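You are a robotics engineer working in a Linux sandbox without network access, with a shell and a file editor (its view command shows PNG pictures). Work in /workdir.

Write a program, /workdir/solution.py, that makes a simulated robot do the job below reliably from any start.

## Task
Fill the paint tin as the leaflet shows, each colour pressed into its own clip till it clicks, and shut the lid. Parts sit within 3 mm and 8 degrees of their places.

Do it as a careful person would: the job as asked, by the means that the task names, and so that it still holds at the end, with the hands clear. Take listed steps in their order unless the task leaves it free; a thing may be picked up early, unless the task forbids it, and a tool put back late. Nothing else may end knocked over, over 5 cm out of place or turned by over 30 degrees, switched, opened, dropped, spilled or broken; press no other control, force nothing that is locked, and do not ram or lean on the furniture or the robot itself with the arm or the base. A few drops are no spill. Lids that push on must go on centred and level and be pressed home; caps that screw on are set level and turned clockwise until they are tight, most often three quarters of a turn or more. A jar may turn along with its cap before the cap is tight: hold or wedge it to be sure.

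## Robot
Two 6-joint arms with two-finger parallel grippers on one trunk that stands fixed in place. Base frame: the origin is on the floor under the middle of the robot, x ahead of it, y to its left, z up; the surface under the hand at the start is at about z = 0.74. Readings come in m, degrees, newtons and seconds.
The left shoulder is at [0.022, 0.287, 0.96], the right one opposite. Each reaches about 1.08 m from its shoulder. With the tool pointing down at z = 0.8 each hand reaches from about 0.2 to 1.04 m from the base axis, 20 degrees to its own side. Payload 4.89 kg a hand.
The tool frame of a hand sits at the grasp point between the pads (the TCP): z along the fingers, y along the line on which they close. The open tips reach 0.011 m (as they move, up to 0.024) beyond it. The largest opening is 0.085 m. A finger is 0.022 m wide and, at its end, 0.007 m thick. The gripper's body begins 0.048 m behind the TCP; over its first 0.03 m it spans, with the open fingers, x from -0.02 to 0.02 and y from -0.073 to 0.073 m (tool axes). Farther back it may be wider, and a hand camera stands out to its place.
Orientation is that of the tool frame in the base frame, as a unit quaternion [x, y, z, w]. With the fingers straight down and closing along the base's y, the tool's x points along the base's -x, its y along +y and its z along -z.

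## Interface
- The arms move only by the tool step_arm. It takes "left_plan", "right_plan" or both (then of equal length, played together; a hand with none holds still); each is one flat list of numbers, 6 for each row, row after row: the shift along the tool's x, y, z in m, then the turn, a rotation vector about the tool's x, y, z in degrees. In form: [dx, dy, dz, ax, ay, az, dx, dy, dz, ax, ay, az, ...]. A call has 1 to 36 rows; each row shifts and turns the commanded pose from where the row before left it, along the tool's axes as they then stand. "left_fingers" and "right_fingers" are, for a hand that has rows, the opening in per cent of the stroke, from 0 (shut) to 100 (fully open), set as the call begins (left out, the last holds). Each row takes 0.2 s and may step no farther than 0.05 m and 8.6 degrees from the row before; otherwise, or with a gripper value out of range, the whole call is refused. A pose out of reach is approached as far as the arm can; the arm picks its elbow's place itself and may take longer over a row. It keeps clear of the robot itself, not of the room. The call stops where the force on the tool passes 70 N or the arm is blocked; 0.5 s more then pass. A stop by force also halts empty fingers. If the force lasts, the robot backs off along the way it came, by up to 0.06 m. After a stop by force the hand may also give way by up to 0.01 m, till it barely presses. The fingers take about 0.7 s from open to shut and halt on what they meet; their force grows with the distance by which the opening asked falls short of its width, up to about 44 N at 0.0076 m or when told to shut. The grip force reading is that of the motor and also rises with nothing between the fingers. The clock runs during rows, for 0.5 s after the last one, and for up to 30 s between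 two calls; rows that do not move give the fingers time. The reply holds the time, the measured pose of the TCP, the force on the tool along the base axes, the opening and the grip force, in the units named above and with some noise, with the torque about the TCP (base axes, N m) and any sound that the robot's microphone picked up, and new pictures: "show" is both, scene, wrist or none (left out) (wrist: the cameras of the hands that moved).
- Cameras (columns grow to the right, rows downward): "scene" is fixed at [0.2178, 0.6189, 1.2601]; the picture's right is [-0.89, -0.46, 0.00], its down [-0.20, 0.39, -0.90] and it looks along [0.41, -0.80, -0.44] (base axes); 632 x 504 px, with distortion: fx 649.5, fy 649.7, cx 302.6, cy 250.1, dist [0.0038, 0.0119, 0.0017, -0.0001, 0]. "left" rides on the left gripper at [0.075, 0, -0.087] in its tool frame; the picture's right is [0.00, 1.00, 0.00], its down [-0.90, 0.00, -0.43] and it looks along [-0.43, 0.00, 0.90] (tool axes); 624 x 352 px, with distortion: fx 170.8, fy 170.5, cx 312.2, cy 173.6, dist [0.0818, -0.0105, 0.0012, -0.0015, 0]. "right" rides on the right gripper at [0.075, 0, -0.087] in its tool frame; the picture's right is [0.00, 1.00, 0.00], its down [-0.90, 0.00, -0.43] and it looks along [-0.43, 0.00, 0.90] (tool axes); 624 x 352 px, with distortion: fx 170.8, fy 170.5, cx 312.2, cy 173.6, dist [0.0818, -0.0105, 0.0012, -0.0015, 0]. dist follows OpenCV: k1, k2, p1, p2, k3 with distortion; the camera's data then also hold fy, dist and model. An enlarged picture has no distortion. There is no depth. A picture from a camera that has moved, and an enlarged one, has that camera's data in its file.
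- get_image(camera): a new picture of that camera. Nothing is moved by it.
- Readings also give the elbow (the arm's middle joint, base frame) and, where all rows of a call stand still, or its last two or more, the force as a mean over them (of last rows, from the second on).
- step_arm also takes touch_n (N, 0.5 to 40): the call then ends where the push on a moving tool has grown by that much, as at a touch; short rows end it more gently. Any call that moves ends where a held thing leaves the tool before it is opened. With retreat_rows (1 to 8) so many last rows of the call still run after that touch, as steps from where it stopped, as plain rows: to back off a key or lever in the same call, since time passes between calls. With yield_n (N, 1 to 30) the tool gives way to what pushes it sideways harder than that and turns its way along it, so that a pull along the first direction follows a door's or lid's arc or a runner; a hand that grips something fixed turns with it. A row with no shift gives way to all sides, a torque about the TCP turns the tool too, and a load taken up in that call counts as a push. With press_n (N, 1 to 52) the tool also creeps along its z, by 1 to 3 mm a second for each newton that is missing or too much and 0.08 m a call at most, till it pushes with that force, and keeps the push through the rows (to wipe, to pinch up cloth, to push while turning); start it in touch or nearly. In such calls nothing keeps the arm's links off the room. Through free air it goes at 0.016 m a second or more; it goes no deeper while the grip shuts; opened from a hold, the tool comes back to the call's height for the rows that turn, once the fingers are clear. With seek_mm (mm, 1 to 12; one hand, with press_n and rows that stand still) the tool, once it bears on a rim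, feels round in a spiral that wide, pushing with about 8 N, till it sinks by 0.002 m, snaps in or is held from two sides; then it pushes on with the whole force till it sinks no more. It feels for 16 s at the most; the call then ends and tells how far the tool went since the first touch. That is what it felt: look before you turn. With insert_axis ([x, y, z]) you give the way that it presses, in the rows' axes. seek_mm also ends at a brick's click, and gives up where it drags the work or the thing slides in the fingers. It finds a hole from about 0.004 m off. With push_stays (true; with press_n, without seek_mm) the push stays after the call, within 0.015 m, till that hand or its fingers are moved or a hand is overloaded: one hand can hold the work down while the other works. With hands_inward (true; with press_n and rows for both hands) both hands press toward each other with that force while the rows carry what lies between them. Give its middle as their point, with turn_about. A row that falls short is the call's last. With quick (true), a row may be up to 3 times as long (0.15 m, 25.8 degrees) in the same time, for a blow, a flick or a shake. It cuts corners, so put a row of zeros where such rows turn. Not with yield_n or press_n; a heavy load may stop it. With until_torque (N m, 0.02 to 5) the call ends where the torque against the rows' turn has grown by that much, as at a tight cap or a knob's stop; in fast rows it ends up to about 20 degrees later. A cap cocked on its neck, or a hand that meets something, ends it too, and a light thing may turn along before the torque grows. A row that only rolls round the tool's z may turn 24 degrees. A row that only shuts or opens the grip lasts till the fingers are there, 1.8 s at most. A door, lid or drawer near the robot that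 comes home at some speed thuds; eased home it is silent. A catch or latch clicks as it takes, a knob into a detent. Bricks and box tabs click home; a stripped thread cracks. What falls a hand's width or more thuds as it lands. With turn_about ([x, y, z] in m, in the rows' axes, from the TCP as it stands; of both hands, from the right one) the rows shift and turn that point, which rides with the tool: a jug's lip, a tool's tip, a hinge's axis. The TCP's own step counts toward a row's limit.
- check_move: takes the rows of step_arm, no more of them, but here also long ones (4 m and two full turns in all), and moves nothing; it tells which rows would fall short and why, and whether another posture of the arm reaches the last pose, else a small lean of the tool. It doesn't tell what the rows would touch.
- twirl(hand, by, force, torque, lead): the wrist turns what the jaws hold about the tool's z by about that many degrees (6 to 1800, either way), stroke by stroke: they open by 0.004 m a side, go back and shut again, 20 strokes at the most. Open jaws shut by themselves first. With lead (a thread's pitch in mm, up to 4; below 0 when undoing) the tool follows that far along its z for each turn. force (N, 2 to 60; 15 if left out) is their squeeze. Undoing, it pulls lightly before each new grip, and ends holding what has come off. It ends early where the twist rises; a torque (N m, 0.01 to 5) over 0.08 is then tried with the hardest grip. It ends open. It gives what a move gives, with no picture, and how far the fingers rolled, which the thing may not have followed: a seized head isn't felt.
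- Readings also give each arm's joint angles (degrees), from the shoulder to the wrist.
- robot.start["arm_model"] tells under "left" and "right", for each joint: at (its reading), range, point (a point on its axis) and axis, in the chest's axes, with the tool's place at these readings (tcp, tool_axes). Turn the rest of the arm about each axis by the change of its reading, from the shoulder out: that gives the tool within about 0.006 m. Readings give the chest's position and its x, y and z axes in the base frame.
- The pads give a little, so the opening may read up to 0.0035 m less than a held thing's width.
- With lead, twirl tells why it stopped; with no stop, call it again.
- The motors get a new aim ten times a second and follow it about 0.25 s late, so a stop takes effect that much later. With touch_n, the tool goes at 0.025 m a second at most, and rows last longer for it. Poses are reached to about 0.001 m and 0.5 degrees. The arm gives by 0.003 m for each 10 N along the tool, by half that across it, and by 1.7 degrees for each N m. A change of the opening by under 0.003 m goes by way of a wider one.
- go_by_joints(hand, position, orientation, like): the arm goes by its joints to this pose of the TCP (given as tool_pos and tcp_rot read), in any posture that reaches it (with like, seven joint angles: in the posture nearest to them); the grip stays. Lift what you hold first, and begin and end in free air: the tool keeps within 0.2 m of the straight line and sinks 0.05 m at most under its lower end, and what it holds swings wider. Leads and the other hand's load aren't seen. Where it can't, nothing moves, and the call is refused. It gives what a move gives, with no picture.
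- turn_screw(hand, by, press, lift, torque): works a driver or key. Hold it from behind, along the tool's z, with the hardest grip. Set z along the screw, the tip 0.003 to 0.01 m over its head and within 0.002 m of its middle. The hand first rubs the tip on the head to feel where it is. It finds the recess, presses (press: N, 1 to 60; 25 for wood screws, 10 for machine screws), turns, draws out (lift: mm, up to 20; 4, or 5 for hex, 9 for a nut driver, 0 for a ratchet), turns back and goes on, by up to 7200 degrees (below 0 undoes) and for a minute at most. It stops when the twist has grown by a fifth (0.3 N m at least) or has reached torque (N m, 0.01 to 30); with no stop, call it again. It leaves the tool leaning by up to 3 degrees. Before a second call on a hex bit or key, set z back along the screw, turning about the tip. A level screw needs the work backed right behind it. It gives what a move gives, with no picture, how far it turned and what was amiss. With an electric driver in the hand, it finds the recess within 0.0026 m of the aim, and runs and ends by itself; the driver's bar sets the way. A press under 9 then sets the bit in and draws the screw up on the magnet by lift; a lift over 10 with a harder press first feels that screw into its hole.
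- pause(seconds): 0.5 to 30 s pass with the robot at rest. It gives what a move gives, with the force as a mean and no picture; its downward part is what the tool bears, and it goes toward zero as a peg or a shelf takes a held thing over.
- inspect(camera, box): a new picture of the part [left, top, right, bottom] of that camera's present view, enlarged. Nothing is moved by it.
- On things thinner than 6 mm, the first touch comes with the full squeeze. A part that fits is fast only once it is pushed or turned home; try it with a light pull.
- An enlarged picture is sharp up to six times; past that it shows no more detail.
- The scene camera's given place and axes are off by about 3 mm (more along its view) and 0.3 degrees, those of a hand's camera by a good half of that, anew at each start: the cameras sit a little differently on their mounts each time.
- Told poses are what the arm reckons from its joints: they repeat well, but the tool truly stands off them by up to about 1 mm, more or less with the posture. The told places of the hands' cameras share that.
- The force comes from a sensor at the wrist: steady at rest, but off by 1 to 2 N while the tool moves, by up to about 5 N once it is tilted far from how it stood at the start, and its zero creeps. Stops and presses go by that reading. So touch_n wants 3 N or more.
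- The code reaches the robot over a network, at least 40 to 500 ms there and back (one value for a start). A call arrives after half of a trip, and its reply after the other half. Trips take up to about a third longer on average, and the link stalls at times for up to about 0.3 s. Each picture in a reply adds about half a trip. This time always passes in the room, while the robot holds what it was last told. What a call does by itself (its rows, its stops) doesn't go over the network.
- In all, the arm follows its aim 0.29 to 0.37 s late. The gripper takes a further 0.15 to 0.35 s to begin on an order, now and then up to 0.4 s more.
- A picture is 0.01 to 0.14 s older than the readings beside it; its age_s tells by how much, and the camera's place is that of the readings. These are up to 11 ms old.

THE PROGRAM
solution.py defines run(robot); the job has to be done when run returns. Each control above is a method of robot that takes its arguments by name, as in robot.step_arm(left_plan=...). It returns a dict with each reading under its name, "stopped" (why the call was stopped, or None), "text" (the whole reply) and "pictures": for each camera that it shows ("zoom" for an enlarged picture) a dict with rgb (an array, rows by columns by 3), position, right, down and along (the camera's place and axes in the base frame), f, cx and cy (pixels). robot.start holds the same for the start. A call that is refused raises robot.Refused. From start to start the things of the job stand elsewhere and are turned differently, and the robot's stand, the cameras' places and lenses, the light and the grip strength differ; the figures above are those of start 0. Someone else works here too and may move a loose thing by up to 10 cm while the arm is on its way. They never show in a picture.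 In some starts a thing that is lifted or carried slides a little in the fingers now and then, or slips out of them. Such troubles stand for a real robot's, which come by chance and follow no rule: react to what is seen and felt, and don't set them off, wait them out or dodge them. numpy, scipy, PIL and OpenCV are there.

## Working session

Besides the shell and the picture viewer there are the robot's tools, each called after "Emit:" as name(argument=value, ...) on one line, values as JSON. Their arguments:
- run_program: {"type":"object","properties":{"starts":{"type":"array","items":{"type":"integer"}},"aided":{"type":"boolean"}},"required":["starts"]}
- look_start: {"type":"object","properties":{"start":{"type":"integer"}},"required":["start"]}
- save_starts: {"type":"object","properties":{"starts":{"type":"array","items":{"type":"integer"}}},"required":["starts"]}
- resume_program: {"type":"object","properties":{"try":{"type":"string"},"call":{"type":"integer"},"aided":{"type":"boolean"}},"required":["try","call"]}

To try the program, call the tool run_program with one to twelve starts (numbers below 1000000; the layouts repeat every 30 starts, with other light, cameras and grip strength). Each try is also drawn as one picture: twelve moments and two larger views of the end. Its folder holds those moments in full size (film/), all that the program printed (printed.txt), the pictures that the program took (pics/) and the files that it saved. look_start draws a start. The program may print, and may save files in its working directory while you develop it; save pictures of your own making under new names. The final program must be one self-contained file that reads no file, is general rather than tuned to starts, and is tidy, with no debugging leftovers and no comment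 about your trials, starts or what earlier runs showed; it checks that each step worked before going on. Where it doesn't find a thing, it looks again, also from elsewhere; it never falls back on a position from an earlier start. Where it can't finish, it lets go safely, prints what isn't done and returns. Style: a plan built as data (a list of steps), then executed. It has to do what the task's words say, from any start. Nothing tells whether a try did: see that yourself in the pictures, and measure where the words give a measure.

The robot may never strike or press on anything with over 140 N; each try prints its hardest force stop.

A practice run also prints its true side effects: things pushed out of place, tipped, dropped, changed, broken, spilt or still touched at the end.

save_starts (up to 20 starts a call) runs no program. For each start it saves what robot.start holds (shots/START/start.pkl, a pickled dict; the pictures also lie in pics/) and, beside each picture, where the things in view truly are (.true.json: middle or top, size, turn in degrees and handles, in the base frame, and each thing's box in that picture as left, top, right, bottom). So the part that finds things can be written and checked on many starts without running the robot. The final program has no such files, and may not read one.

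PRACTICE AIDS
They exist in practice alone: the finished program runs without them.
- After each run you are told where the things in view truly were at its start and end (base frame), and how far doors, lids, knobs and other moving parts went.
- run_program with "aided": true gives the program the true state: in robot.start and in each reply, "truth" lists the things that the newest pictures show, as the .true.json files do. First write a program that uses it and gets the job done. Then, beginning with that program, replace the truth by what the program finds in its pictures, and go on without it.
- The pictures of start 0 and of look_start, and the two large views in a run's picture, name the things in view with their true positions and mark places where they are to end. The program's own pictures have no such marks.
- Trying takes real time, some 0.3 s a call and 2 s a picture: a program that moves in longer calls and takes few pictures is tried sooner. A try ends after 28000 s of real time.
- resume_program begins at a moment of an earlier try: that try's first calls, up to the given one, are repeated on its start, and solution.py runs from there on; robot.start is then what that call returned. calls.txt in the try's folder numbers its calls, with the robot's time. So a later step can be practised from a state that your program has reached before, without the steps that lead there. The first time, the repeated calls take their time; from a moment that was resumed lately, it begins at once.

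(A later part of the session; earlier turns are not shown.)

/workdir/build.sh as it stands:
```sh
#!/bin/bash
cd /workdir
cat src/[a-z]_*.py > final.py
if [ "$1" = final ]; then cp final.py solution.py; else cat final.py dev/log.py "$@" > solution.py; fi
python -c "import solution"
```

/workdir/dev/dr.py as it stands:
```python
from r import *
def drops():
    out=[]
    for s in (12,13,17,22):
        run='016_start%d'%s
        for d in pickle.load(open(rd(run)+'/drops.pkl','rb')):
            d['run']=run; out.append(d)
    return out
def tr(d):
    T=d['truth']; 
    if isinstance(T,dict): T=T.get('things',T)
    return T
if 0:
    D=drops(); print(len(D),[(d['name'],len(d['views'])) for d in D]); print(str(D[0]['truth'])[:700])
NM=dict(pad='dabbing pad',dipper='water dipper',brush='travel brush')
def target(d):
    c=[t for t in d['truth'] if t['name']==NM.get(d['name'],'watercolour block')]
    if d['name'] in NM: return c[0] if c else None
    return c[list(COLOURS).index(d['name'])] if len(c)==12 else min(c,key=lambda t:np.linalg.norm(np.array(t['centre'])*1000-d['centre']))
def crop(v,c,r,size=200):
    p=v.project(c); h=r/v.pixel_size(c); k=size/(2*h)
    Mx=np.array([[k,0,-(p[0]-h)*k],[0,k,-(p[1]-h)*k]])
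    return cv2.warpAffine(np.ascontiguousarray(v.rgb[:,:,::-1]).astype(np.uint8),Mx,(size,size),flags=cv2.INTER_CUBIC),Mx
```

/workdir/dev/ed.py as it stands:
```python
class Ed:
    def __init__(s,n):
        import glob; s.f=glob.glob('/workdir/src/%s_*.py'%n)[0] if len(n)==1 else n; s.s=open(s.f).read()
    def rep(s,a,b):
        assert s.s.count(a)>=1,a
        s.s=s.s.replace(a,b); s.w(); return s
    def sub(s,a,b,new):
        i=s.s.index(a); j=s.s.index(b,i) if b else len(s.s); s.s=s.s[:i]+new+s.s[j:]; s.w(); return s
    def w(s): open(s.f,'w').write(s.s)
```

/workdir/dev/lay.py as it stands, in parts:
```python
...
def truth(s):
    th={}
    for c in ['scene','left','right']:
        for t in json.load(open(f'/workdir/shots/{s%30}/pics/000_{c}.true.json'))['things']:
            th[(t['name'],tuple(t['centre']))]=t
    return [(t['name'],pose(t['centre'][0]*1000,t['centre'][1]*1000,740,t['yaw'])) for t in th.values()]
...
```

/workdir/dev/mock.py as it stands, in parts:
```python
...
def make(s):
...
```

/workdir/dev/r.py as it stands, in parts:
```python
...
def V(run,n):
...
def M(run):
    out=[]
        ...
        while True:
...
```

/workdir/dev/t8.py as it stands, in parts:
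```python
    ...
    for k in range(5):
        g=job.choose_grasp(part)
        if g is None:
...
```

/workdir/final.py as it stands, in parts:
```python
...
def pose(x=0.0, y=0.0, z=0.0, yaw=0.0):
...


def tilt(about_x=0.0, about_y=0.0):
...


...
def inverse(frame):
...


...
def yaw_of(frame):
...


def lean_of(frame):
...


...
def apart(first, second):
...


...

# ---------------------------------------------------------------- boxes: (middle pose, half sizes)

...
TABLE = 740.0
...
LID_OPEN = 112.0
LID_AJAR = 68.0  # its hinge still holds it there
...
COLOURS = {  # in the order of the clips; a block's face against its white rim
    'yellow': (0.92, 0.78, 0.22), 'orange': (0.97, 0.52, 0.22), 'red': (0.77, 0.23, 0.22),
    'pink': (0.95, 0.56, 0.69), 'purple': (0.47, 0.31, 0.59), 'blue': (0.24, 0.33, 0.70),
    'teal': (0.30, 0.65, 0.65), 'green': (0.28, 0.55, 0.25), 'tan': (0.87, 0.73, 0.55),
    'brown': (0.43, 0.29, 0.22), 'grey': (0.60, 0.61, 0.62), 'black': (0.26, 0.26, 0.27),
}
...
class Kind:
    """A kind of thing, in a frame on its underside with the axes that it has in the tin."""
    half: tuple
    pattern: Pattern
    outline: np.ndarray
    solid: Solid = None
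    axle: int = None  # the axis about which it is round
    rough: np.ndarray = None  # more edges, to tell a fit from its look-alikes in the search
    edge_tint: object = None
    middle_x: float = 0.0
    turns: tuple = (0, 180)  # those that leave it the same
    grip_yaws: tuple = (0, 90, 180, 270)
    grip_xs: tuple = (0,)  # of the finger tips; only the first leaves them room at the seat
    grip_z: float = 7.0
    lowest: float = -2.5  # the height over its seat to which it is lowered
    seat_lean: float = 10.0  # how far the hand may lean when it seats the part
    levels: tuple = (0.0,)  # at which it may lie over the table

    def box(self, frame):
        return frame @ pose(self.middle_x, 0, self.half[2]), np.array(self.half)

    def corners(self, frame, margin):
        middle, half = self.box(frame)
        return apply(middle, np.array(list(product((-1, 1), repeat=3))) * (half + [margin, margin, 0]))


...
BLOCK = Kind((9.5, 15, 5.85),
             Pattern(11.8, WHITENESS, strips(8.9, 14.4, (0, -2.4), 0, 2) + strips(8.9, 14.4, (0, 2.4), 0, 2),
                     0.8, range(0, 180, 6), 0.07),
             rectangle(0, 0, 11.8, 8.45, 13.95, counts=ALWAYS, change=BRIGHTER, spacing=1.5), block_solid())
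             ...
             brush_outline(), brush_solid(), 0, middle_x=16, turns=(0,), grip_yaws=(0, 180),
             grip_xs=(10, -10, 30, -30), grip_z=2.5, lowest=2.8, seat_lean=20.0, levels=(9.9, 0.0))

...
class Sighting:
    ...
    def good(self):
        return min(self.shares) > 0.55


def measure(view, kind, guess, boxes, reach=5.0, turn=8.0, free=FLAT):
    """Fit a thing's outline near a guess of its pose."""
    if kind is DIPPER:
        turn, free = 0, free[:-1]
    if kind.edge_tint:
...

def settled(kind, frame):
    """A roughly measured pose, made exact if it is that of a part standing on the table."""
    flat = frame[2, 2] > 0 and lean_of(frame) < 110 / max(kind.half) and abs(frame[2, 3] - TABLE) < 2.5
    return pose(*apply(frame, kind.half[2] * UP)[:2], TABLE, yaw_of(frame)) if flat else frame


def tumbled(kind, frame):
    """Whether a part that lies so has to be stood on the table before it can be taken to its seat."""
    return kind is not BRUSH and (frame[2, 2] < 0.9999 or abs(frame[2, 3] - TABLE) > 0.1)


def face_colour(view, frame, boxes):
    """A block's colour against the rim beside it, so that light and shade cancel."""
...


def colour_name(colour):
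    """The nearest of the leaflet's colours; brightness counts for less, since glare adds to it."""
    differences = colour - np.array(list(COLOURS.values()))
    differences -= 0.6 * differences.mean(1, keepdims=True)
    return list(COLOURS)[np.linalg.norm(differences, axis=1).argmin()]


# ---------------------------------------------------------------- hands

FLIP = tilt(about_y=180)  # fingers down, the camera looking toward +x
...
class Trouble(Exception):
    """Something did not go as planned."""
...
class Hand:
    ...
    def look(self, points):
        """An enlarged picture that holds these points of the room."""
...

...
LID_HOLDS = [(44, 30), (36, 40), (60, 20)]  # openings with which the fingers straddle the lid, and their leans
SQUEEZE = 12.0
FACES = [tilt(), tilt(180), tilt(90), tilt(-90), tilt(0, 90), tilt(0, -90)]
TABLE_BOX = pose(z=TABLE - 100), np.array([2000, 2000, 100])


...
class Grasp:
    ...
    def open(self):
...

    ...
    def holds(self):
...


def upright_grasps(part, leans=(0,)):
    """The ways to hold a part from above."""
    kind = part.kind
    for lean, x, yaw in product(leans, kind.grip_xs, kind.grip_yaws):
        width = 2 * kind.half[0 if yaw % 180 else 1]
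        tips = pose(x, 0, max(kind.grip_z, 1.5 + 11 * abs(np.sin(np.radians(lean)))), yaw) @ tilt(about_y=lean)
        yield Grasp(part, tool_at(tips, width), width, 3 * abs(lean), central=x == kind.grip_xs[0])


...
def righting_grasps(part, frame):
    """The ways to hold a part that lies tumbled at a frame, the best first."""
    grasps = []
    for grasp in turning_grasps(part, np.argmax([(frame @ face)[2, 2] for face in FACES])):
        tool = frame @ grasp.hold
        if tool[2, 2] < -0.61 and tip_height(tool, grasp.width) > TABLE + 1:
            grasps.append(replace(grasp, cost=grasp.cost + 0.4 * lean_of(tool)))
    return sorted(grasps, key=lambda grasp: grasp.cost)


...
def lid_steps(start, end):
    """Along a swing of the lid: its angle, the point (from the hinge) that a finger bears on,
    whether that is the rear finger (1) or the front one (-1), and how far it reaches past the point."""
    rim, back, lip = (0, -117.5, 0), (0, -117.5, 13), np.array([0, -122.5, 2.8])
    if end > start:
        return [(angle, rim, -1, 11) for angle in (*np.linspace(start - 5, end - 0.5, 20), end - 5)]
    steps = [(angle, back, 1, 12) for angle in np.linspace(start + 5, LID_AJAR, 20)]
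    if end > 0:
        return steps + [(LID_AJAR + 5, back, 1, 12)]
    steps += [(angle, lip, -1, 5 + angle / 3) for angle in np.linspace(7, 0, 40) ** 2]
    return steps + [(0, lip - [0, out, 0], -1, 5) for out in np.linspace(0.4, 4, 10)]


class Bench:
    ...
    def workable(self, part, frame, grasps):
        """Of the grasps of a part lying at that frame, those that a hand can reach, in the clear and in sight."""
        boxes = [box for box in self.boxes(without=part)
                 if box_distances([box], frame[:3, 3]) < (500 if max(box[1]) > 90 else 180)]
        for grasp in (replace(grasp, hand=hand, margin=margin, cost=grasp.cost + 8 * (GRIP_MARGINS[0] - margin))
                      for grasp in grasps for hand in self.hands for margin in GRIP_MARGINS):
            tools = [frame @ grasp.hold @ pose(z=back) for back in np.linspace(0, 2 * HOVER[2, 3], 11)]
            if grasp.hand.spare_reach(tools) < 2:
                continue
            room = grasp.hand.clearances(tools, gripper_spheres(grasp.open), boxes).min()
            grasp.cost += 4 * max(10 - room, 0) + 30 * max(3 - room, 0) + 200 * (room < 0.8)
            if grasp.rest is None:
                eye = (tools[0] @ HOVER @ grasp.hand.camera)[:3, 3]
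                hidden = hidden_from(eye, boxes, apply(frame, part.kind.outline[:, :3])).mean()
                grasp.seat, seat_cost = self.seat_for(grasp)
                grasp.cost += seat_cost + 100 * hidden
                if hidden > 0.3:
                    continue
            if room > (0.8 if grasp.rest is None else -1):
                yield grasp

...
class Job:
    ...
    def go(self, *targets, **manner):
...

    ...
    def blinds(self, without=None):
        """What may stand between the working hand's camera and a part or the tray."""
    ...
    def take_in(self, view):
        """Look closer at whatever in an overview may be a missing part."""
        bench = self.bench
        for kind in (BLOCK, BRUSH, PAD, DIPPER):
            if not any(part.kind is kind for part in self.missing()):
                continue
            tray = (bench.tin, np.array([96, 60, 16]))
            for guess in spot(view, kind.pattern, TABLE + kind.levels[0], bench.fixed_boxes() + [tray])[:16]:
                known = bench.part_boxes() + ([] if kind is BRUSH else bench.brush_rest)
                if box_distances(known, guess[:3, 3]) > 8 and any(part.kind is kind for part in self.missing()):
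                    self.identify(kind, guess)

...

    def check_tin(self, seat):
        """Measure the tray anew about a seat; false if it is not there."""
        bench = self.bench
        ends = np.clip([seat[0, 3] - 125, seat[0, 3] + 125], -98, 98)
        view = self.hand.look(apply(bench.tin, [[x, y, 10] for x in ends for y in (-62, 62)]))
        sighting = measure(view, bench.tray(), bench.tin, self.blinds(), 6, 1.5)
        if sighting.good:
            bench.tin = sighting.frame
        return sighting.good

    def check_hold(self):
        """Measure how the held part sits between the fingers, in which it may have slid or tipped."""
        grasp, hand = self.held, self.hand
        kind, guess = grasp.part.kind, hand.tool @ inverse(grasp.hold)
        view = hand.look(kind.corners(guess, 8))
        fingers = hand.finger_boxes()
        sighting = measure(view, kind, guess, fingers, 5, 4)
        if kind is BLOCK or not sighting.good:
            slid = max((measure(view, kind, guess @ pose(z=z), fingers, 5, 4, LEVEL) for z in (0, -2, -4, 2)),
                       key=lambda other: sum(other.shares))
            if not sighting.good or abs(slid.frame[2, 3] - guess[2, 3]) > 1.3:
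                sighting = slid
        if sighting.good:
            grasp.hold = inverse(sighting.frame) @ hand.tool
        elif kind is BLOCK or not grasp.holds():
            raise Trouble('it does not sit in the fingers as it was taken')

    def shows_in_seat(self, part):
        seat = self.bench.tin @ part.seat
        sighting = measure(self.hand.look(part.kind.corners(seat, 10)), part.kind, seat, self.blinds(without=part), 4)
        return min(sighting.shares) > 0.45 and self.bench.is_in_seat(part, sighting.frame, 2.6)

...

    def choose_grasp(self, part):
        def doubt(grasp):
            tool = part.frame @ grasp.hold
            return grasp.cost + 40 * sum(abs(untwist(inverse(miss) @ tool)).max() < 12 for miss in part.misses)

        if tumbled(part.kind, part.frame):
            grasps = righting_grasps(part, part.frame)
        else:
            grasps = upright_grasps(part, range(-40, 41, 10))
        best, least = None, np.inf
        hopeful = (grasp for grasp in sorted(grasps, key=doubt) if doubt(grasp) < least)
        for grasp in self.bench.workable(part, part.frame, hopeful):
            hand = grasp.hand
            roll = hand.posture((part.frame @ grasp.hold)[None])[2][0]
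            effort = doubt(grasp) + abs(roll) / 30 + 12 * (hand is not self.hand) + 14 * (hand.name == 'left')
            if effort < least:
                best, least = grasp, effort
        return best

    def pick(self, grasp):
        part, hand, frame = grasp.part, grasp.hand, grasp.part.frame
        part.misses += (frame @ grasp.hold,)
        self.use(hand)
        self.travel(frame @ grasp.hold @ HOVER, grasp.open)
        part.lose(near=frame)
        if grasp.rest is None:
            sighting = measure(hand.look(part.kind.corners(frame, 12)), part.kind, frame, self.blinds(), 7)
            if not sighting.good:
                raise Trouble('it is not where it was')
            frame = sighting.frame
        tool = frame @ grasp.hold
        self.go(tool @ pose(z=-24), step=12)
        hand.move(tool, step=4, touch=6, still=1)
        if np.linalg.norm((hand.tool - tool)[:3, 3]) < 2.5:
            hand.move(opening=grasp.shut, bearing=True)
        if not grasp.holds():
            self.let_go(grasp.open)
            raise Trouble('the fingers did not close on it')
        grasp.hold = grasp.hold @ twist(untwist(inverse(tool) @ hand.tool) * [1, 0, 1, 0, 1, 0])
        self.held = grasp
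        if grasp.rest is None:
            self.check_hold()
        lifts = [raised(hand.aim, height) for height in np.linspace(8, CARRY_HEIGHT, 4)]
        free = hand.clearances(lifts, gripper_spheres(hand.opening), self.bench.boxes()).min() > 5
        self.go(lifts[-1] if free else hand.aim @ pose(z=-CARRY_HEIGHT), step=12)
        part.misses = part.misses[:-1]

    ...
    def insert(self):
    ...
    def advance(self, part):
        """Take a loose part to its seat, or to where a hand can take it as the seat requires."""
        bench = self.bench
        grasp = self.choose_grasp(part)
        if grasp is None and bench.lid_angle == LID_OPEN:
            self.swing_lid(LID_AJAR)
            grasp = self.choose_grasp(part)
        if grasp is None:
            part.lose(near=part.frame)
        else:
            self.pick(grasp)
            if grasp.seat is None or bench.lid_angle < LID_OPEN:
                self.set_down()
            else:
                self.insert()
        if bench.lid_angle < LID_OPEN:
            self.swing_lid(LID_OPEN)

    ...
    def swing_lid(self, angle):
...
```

Emit:
run_program(starts=[15], aided=true)

```text
start 15: the program ran to its end; ended at 68 s after 36 calls; force stops 0; side effects: none; picture: runs/021_start15/film.png
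truly, at the start (base frame, m): paint tin middle [0.665, -0.089, 0.747], turned 22.0 degrees; travel brush middle [0.518, -0.001, 0.754], turned -100.0 degrees; dabbing pad middle [0.357, 0.024, 0.747], turned -13.0 degrees; water dipper middle [0.528, -0.297, 0.747], turned 88.0 degrees; watercolour block middle [0.605, 0.079, 0.746], turned -27.0 degrees; watercolour block middle [0.651, 0.183, 0.746], turned -93.0 degrees; watercolour block middle [0.633, -0.455, 0.746], turned -136.0 degrees; watercolour block middle [0.485, 0.132, 0.746], turned -83.0 degrees; watercolour block middle [0.694, 0.048, 0.746], turned -30.0 degrees; watercolour block middle [0.515, -0.095, 0.746], turned 88.0 degrees; watercolour block middle [0.799, 0.162, 0.746], turned -153.0 degrees; watercolour block middle [0.695, -0.249, 0.746], turned -16.0 degrees; watercolour block middle [0.761, -0.282, 0.746], turned 174.0 degrees; watercolour block middle [0.472, -0.33, 0.746], turned 158.0 degrees; watercolour block middle [0.684, 0.126, 0.746], turned -112.0 degrees; watercolour block middle [0.709, -0.397, 0.746], turned 102.0 degrees
truly, at the end (base frame, m): paint tin middle [0.665, -0.089, 0.747], turned 22.0 degrees; travel brush middle [0.518, -0.001, 0.754], turned -100.0 degrees; dabbing pad middle [0.357, 0.024, 0.747], turned -13.0 degrees; water dipper middle [0.528, -0.297, 0.747], turned 88.0 degrees; watercolour block middle [0.605, 0.079, 0.746], turned -27.0 degrees; watercolour block middle [0.651, 0.183, 0.746], turned -93.0 degrees; watercolour block middle [0.633, -0.455, 0.746], turned -136.0 degrees; watercolour block middle [0.485, 0.132, 0.746], turned -83.0 degrees; watercolour block middle [0.694, 0.048, 0.746], turned -30.0 degrees; watercolour block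 middle [0.515, -0.095, 0.746], turned 88.0 degrees; watercolour block middle [0.799, 0.162, 0.746], turned -153.0 degrees; watercolour block middle [0.695, -0.249, 0.746], turned -16.0 degrees; watercolour block middle [0.761, -0.282, 0.746], turned 174.0 degrees; watercolour block middle [0.472, -0.33, 0.746], turned 158.0 degrees; watercolour block middle [0.684, 0.126, 0.746], turned -112.0 degrees; watercolour block middle [0.709, -0.397, 0.746], turned 102.0 degrees
None Counter()
None Counter()
None Counter()
None Counter()
None Counter()
None Counter()
None Counter()
23.957087053598684 Counter()
```

View /workdir/runs/021_start15/lid.png

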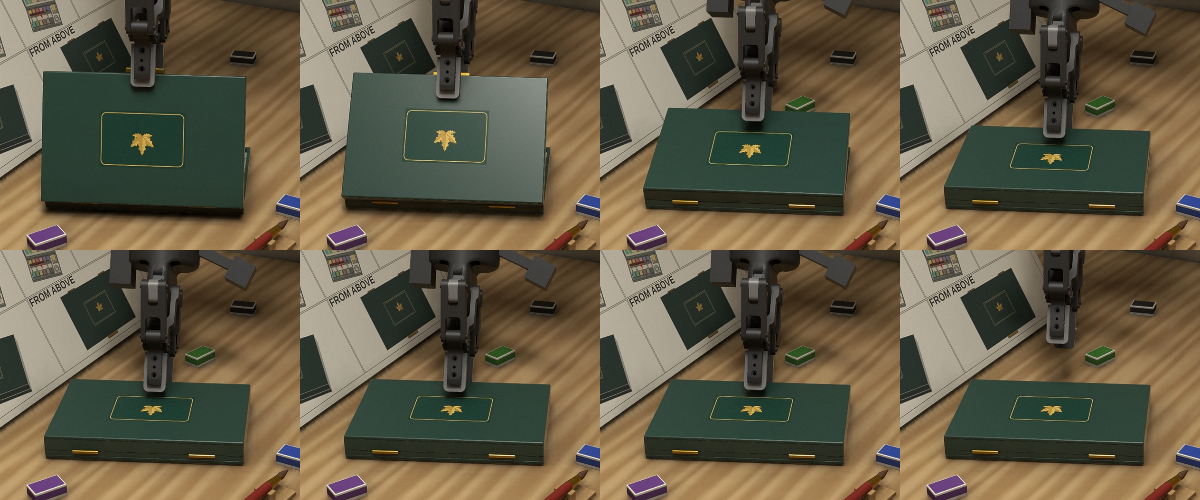

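```bash
cd /workdir/dev; cat > t15.py <<'E'
from r import *
from collections import defaultdict
C=defaultdict(list); N=list(COLOURS)
for run in sorted(glob.glob('/workdir/runs/01[5-7]_*')+glob.glob('/workdir/runs/0[2-9]*')):
    run=run.split('/')[-1]; s=int(run.split('start')[1])%30
    T=[p for n,p in truth(s) if n=='watercolour block']
    if len(T)!=12: continue
    for m in M(run):
        if m['kind']=='block' and m['who'] in('identify','pick') and m['share']>.55:
            d=[apart(m['frame'],t) for t in T]
            if min(d)<8:
                C[m['who'],N[np.argmin(d)]].append((face_colour(V(run,m['n']),m['frame'],m['boxes']),run,m['n']))
pickle.dump(C,open('col.pkl','wb'))
def dist(c):
    d=c-np.array(list(COLOURS.values())); d-=0.6*d.mean(1,keepdims=True); return np.linalg.norm(d,axis=1)
for n in N:
  for who in ('identify','pick'):
    L=C[who,n]; A=np.array([x[0] for x in L]); D=np.array([dist(c) for c in A]); own=D[:,N.index(n)].copy(); D[:,N.index(n)]=9; r=own/D.min(1); k=r.argmax()
    print('%-7s %-8s %2d'%(n,who,len(L)),np.median(A,0),A.std(0),'worst %.2f'%r[k],A[k],N[D[k].argmin()],L[k][1][9:],L[k][2])
E
python t15.py
```

```text
yellow  identify 21 [0.91 0.78 0.23] [0.03 0.03 0.06] worst 0.44 [0.95 0.81 0.36] tan 6 14
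yellow  pick     19 [0.92 0.79 0.23] [0.03 0.03 0.05] worst 0.41 [0.92 0.79 0.33] tan 10 34
orange  identify 20 [0.9  0.5  0.27] [0.04 0.03 0.04] worst 0.78 [0.83 0.47 0.27] red 22 18
orange  pick     19 [0.92 0.48 0.22] [0.03 0.04 0.07] worst 0.70 [0.91 0.52 0.34] red 39 53
red     identify 20 [0.75 0.27 0.27] [0.03 0.03 0.04] worst 0.78 [0.71 0.34 0.35] brown 39 24
red     pick     19 [0.76 0.27 0.27] [0.01 0.04 0.05] worst 0.52 [0.77 0.34 0.35] pink 44 73
pink    identify 20 [0.91 0.55 0.7 ] [0.04 0.03 0.03] worst 0.31 [0.84 0.5  0.62] tan 8 31
pink    pick     18 [0.91 0.5  0.67] [0.02 0.03 0.03] worst 0.24 [0.86 0.48 0.63] tan 39 91
purple  identify 20 [0.5  0.34 0.61] [0.06 0.05 0.04] worst 0.73 [0.67 0.48 0.72] grey 7 29
purple  pick     18 [0.47 0.31 0.6 ] [0.03 0.04 0.03] worst 0.32 [0.55 0.4  0.68] grey 15 239
blue    identify 20 [0.27 0.35 0.72] [0.04 0.03 0.02] worst 0.42 [0.36 0.42 0.73] purple 6 18
blue    pick     18 [0.29 0.37 0.73] [0.04 0.03 0.02] worst 0.35 [0.36 0.43 0.77] purple 15 322
teal    identify 20 [0.28 0.61 0.62] [0.05 0.03 0.03] worst 0.33 [0.36 0.63 0.63] grey 2 19
teal    pick     18 [0.26 0.59 0.61] [0.05 0.04 0.04] worst 0.34 [0.17 0.52 0.53] blue 6 162
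green   identify 20 [0.32 0.55 0.27] [0.03 0.03 0.04] worst 0.46 [0.42 0.61 0.38] grey 17 14
green   pick     18 [0.33 0.56 0.29] [0.04 0.02 0.05] worst 0.48 [0.41 0.62 0.39] grey 53 224
tan     identify 20 [0.86 0.73 0.56] [0.05 0.03 0.03] worst 0.30 [0.76 0.66 0.49] grey 22 26
tan     pick     18 [0.86 0.72 0.53] [0.03 0.03 0.02] worst 0.33 [0.76 0.63 0.47] grey 13 96
brown   identify 20 [0.45 0.31 0.25] [0.04 0.05 0.06] worst 0.51 [0.46 0.36 0.32] black 37 23
brown   pick     18 [0.46 0.31 0.26] [0.03 0.04 0.05] worst 0.58 [0.5  0.39 0.36] black 33 410
grey    identify 20 [0.56 0.58 0.61] [0.05 0.04 0.04] worst 0.51 [0.47 0.49 0.51] black 22 20
grey    pick     18 [0.53 0.55 0.58] [0.02 0.02 0.02] worst 0.42 [0.49 0.51 0.53] black 15 592
black   identify 20 [0.25 0.25 0.26] [0.05 0.05 0.05] worst 0.46 [0.37 0.36 0.37] brown 2 15
black   pick     16 [0.23 0.23 0.24] [0.04 0.04 0.05] worst 0.51 [0.37 0.37 0.4 ] grey 37 243
```

```bash
cd /workdir/dev; cat > t16.py <<'E'
from r import *
C=pickle.load(open('col.pkl','rb')); N=list(COLOURS)
A={n:np.array([x[0] for w in ('identify','pick') for x in C[w,n]]) for n in N}
R=np.array([A[n].mean(0).round(2) for n in N]); print(dict(zip(N,map(tuple,R.tolist()))))
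for s0,sg,sk in ((.02,.06,.04),(.025,.07,.04),(.025,.07,.06)):
    I=np.linalg.inv([s0**2*np.eye(3)+sg**2*np.outer(1-r,1-r)+sk**2*np.outer(r,r) for r in R]); o=[]
    for i,n in enumerate(N):
        d=A[n][:,None]-R; D=np.sqrt(np.einsum('nki,kij,nkj->nk',d,I,d)); own=D[:,i].copy(); D[:,i]=99; r=own/D.min(1); k=r.argmax()
        o.append('%s>%s %.1f/%.1f'%(n,N[D[k].argmin()],own[k],D[k].min()))
    print(o)
E
python t16.py
```

```text
{'yellow': (0.9200000166893005, 0.7900000214576721, 0.23000000417232513), 'orange': (0.8999999761581421, 0.49000000953674316, 0.23999999463558197), 'red': (0.75, 0.27000001072883606, 0.27000001072883606), 'pink': (0.9100000262260437, 0.5299999713897705, 0.6800000071525574), 'purple': (0.49000000953674316, 0.3400000035762787, 0.6100000143051147), 'blue': (0.2800000011920929, 0.36000001430511475, 0.7200000286102295), 'teal': (0.27000001072883606, 0.5899999737739563, 0.6100000143051147), 'green': (0.33000001311302185, 0.5600000023841858, 0.28999999165534973), 'tan': (0.8600000143051147, 0.7300000190734863, 0.5400000214576721), 'brown': (0.46000000834465027, 0.3199999928474426, 0.25999999046325684), 'grey': (0.550000011920929, 0.5600000023841858, 0.6000000238418579), 'black': (0.25999999046325684, 0.25, 0.27000001072883606)}
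['yellow>tan 3.0/9.9', 'orange>yellow 3.1/10.1', 'red>orange 2.7/8.5', 'pink>red 2.3/9.5', 'purple>grey 4.5/8.2', 'blue>purple 1.7/9.7', 'teal>grey 2.7/11.7', 'green>black 2.1/9.4', 'tan>orange 2.8/7.2', 'brown>black 3.3/9.0', 'grey>tan 5.1/7.7', 'black>grey 2.6/5.3']
['yellow>tan 2.5/8.3', 'orange>yellow 2.8/8.2', 'red>brown 2.4/7.4', 'pink>red 1.7/6.4', 'purple>grey 3.9/6.6', 'blue>purple 1.5/7.8', 'teal>grey 2.4/9.4', 'green>black 1.7/7.6', 'tan>yellow 2.9/6.9', 'brown>black 2.9/7.2', 'grey>tan 4.4/6.4', 'black>grey 2.2/4.8']
['yellow>tan 2.2/7.1', 'orange>red 1.9/6.1', 'red>orange 2.2/6.4', 'pink>red 1.7/7.7', 'purple>grey 3.6/6.6', 'blue>purple 1.5/7.8', 'teal>grey 1.8/7.8', 'green>black 1.7/7.6', 'tan>orange 1.9/5.8', 'brown>black 2.8/7.2', 'grey>tan 4.0/6.2', 'black>grey 2.2/4.0']
```

```bash
cd /workdir; sed -n '/fit brush/,/insert/p' runs/017_start35/log.txt | cut -c1-150 | head -12; python - <<'E'
import sys; sys.path.insert(0,'dev')
from ed import Ed
e=Ed('c')
e.sub("    'yellow': (0.92","}\n",'''    'yellow': (0.92, 0.79, 0.23), 'orange': (0.90, 0.49, 0.24), 'red': (0.75, 0.27, 0.27),
    'pink': (0.91, 0.53, 0.68), 'purple': (0.49, 0.34, 0.61), 'blue': (0.28, 0.36, 0.72),
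    'teal': (0.27, 0.59, 0.61), 'green': (0.33, 0.56, 0.29), 'tan': (0.86, 0.73, 0.54),
    'brown': (0.46, 0.32, 0.26), 'grey': (0.56, 0.57, 0.60), 'black': (0.26, 0.25, 0.27),
''')
e.sub("def colour_name(",None,'''def colour_name(colour):
    """The likeliest of the leaflet's colours, given that glare pales a face and shade darkens it."""
    def distance(name):
        known = np.array(COLOURS[name])
        spread = np.vstack([0.025 * np.eye(3), 0.07 * (1 - known), 0.05 * known])
        return (colour - known) @ np.linalg.solve(spread.T @ spread, colour - known)

    return min(COLOURS, key=distance)
''')
e.sub("def settled(","def tumbled(",'''def upper_face(frame):
    return np.argmax([(frame @ face)[2, 2] for face in FACES])


def settled(kind, frame):
    """A roughly measured pose, made exact if it is that of a part lying flat on the table."""
    to_face = pose(z=kind.half[2]) @ FACES[upper_face(frame)]
    lying, height = frame @ to_face, TABLE + abs(to_face[:3, 2]) @ kind.half
    if lean_of(lying) < 220 / max(kind.half) and abs(lying[2, 3] - height) < 2.5:
        return pose(*lying[:2, 3], height, yaw_of(lying)) @ inverse(to_face)
    return frame


''')
e.rep('''        return min(self.shares) > 0.55
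''','''        return min(self.shares) > 0.55

    @property
    def fair(self):
        """Enough to confirm that a thing is where it was expected."""
        return min(self.shares) > 0.45 and max(self.shares) > 0.55
''')
e.rep("    grip_xs: tuple = (0,)  # of the finger tips; only the first leaves them room at the seat\n    grip_z: float = 7.0\n","    grips: tuple = ((0, 7),)  # x and z of the finger tips; only the first suits the seat\n")
e.rep("grip_xs=(10, -10, 30, -30), grip_z=2.5,","grips=tuple(product((10, -10, 30, -30), (2.5, 3.8))),\n            ")
e=Ed('a')
e.rep('''# ---------------------------------------------------------------- boxes''','''FACES = [tilt(), tilt(180), tilt(90), tilt(-90), tilt(0, 90), tilt(0, -90)]

# ---------------------------------------------------------------- boxes''')
e=Ed('e')
e.rep("FACES = [tilt(), tilt(180), tilt(90), tilt(-90), tilt(0, 90), tilt(0, -90)]\n","")
e.rep("np.argmax([(frame @ face)[2, 2] for face in FACES])","upper_face(frame)")
e.rep("for lean, x, yaw in product(leans, kind.grip_xs, kind.grip_yaws):\n        width = 2 * kind.half[0 if yaw % 180 else 1]\n","for lean, (x, z), yaw in product(leans, kind.grips, kind.grip_yaws):\n        width, central = 2 * kind.half[0 if yaw % 180 else 1], (x, z) == kind.grips[0]\n")
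e.rep("max(kind.grip_z, ","max(z, ").rep("3 * abs(lean), central=x == kind.grip_xs[0])","3 * abs(lean) + (0 if central else 40 + z), central)")
e.rep("if room > (0.8 if grasp.rest is None else -1):","if room > -1:")
e.rep("+ 200 * (room < 0.8)","+ TIGHT * (room < 0.8)").rep("SQUEEZE = 12.0\n","SQUEEZE = 12.0\nTIGHT = 200.0  # what it adds to a grasp's cost that the fingers may brush against something\n")
e.rep("-1, 5 + angle / 3)","-1, 6.3 + angle / 3)").rep("-1, 5) for out in np.linspace(0.4, 4, 10)]","-1, 6.3) for out in np.linspace(0.4, 5, 12)]")
e=Ed('f')
e.rep("return min(sighting.shares) > 0.45 and self","return sighting.fair and self")
e.rep('''            sighting = measure(hand.look(part.kind.corners(frame, 12)), part.kind, frame, self.blinds(), 7)
            if not sighting.good:
                raise Trouble('it is not where it was')
            frame = sighting.frame
''','''            frame = self.confirm(part, frame)
''')
e.rep('''    def check_tin(''','''    def confirm(self, part, frame):
        """The exact pose of a part that the hand hovers over, if it still lies there."""
        view = self.hand.look(part.kind.corners(frame, 12))
        sighting = measure(view, part.kind, frame, self.blinds(), 7)
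        if not sighting.fair:
            raise Trouble('it is not where it was')
        if part.kind is BLOCK:
            seen = self.bench.parts[colour_name(face_colour(view, sighting.frame, self.blinds()))]
            if seen is not part and not seen.seated:
                seen.frame = sighting.frame
                raise Trouble(f'the {seen.name} block lies there')
        return sighting.frame

    def check_tin(''')
e.rep('''        elif kind is BLOCK or not grasp.holds():
            raise Trouble('it does not sit in the fingers as it was taken')
''','''        return grasp.holds() and (sighting.good or kind is not BLOCK)
''')
e.rep('''            self.check_hold()
            self.go(bench.tin @ entry''','''            if not self.check_hold():
                raise Trouble('it does not sit in the fingers as it was taken')
            self.go(bench.tin @ entry''')
e.rep('''        if grasp is None and bench.lid_angle == LID_OPEN:
            self.swing_lid(LID_AJAR)
            grasp = self.choose_grasp(part)
''','''        if grasp is None or grasp.cost > TIGHT:
            ajar = copy(bench)
            ajar.lid_angle = LID_AJAR
            freed = self.choose_grasp(part, ajar)
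            if freed and (grasp is None or freed.cost < grasp.cost - TIGHT):
                self.swing_lid(LID_AJAR)
                grasp = freed
''')
e.rep("grasp = self.choose_grasp(part)\n","grasp = self.choose_grasp(part, bench)\n").rep("def choose_grasp(self, part):","def choose_grasp(self, part, bench):").rep("in self.bench.workable(","in bench.workable(")
E
./build.sh; cd dev; sed -i 's/choose_grasp(part)/choose_grasp(part,b)/g' t8.py; timeout 550 python t8.py | grep -E "brush|NO|LID"; cat > t17.py <<'E'
from mock import *
for s in range(30):
    job=make(s); b=job.bench; o=[]
    for p in b.parts.values():
        if p.frame is None: continue
        g=job.choose_grasp(p,b)
        if g is None or g.cost>100:
            a=copy(b); a.lid_angle=LID_AJAR; g2=job.choose_grasp(p,a)
            o.append('%s %s/%s'%(p.name,g and '%s%.0f l%.0f'%(g.hand.name[0],g.cost,lean_of(g.hold)),g2 and round(g2.cost)))
        p.seated=True
    print(s,o)
E
python t17.py | grep -v "\[\]"
```

```text
 321  628.2 fit brush cpu 49
 321  628.2 pick ('brush', 'right', 9.0, 'lean 0', True, 3, None) cpu 50
 324  638.3     measure pick brush q [0.5  0.78] [ 558.45 -150.16  749.9   -97.77    0.  ] d [-0.    0.93  0.    0.    0.   -0.01]
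 324  638.3 TROUBLE pick it is not where it was
 324  638.3 recover cpu 50
 324  638.3 find_again brush cpu 50
 324  638.3 look_closely brush cpu 50
 333  656.7     fallen [327, 329, 331, 333] score 0.87 [ 555.59 -166.56  755.09] tilt 1
 333  656.7 pick ('brush', 'right', 9.0, 'lean 1', True, 3, None) cpu 61
 336  675.5     measure pick brush q [1.   0.93] [ 558.61 -149.68  750.38  -97.63    0.87] d [-1.2   0.56  0.    0.    0.    0.55]
 340  681.9     measure check_hold brush q [0.67 0.88] [ 558.42 -149.48  750.37  -98.19    0.86] d [-0.17 -0.45  0.    0.    0.   -0.32]
 340  681.9        free [ 8.21 -0.42 -3.43  0.13  6.97 -0.27] level [-0.67 -0.47  0.49]
 4 brush   at [ 44. -25.  15.] tilt   2: [r10 w9 steep 8 cost 80 seat] 0s
 8 brush   at [-108.  -55.    4.] tilt   0: [r10 w9 steep 0 cost 110 regrip] ->83 [r10 w9 steep 0 cost 3 seat] 1s
22 brush   at [-54. -83.   4.] tilt   0: [r10 w9 steep 20 cost 87 seat] 0s
35 brush   at [  -8. -116.   15.] tilt   0: [r10 w9 steep 0 cost 2 seat] 0s
3 ['green r165 l30/27', 'brush r182 l20/74']
4 ['teal r104 l10/5']
9 ['blue r120 l20/120', 'brown None/1']
11 ['purple l177 l30/3']
15 ['red r120 l20/120', 'purple l160 l30/0']
18 ['orange l151 l30/24']
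21 ['orange l140 l20/20', 'pink r139 l20/0']
23 ['orange None/2']
24 ['yellow r120 l20/28']
27 ['orange None/2']
28 ['orange r150 l30/5', 'grey r150 l30/0']
```

```bash
cd /workdir; ./build.sh
```

```text
(no output)
```

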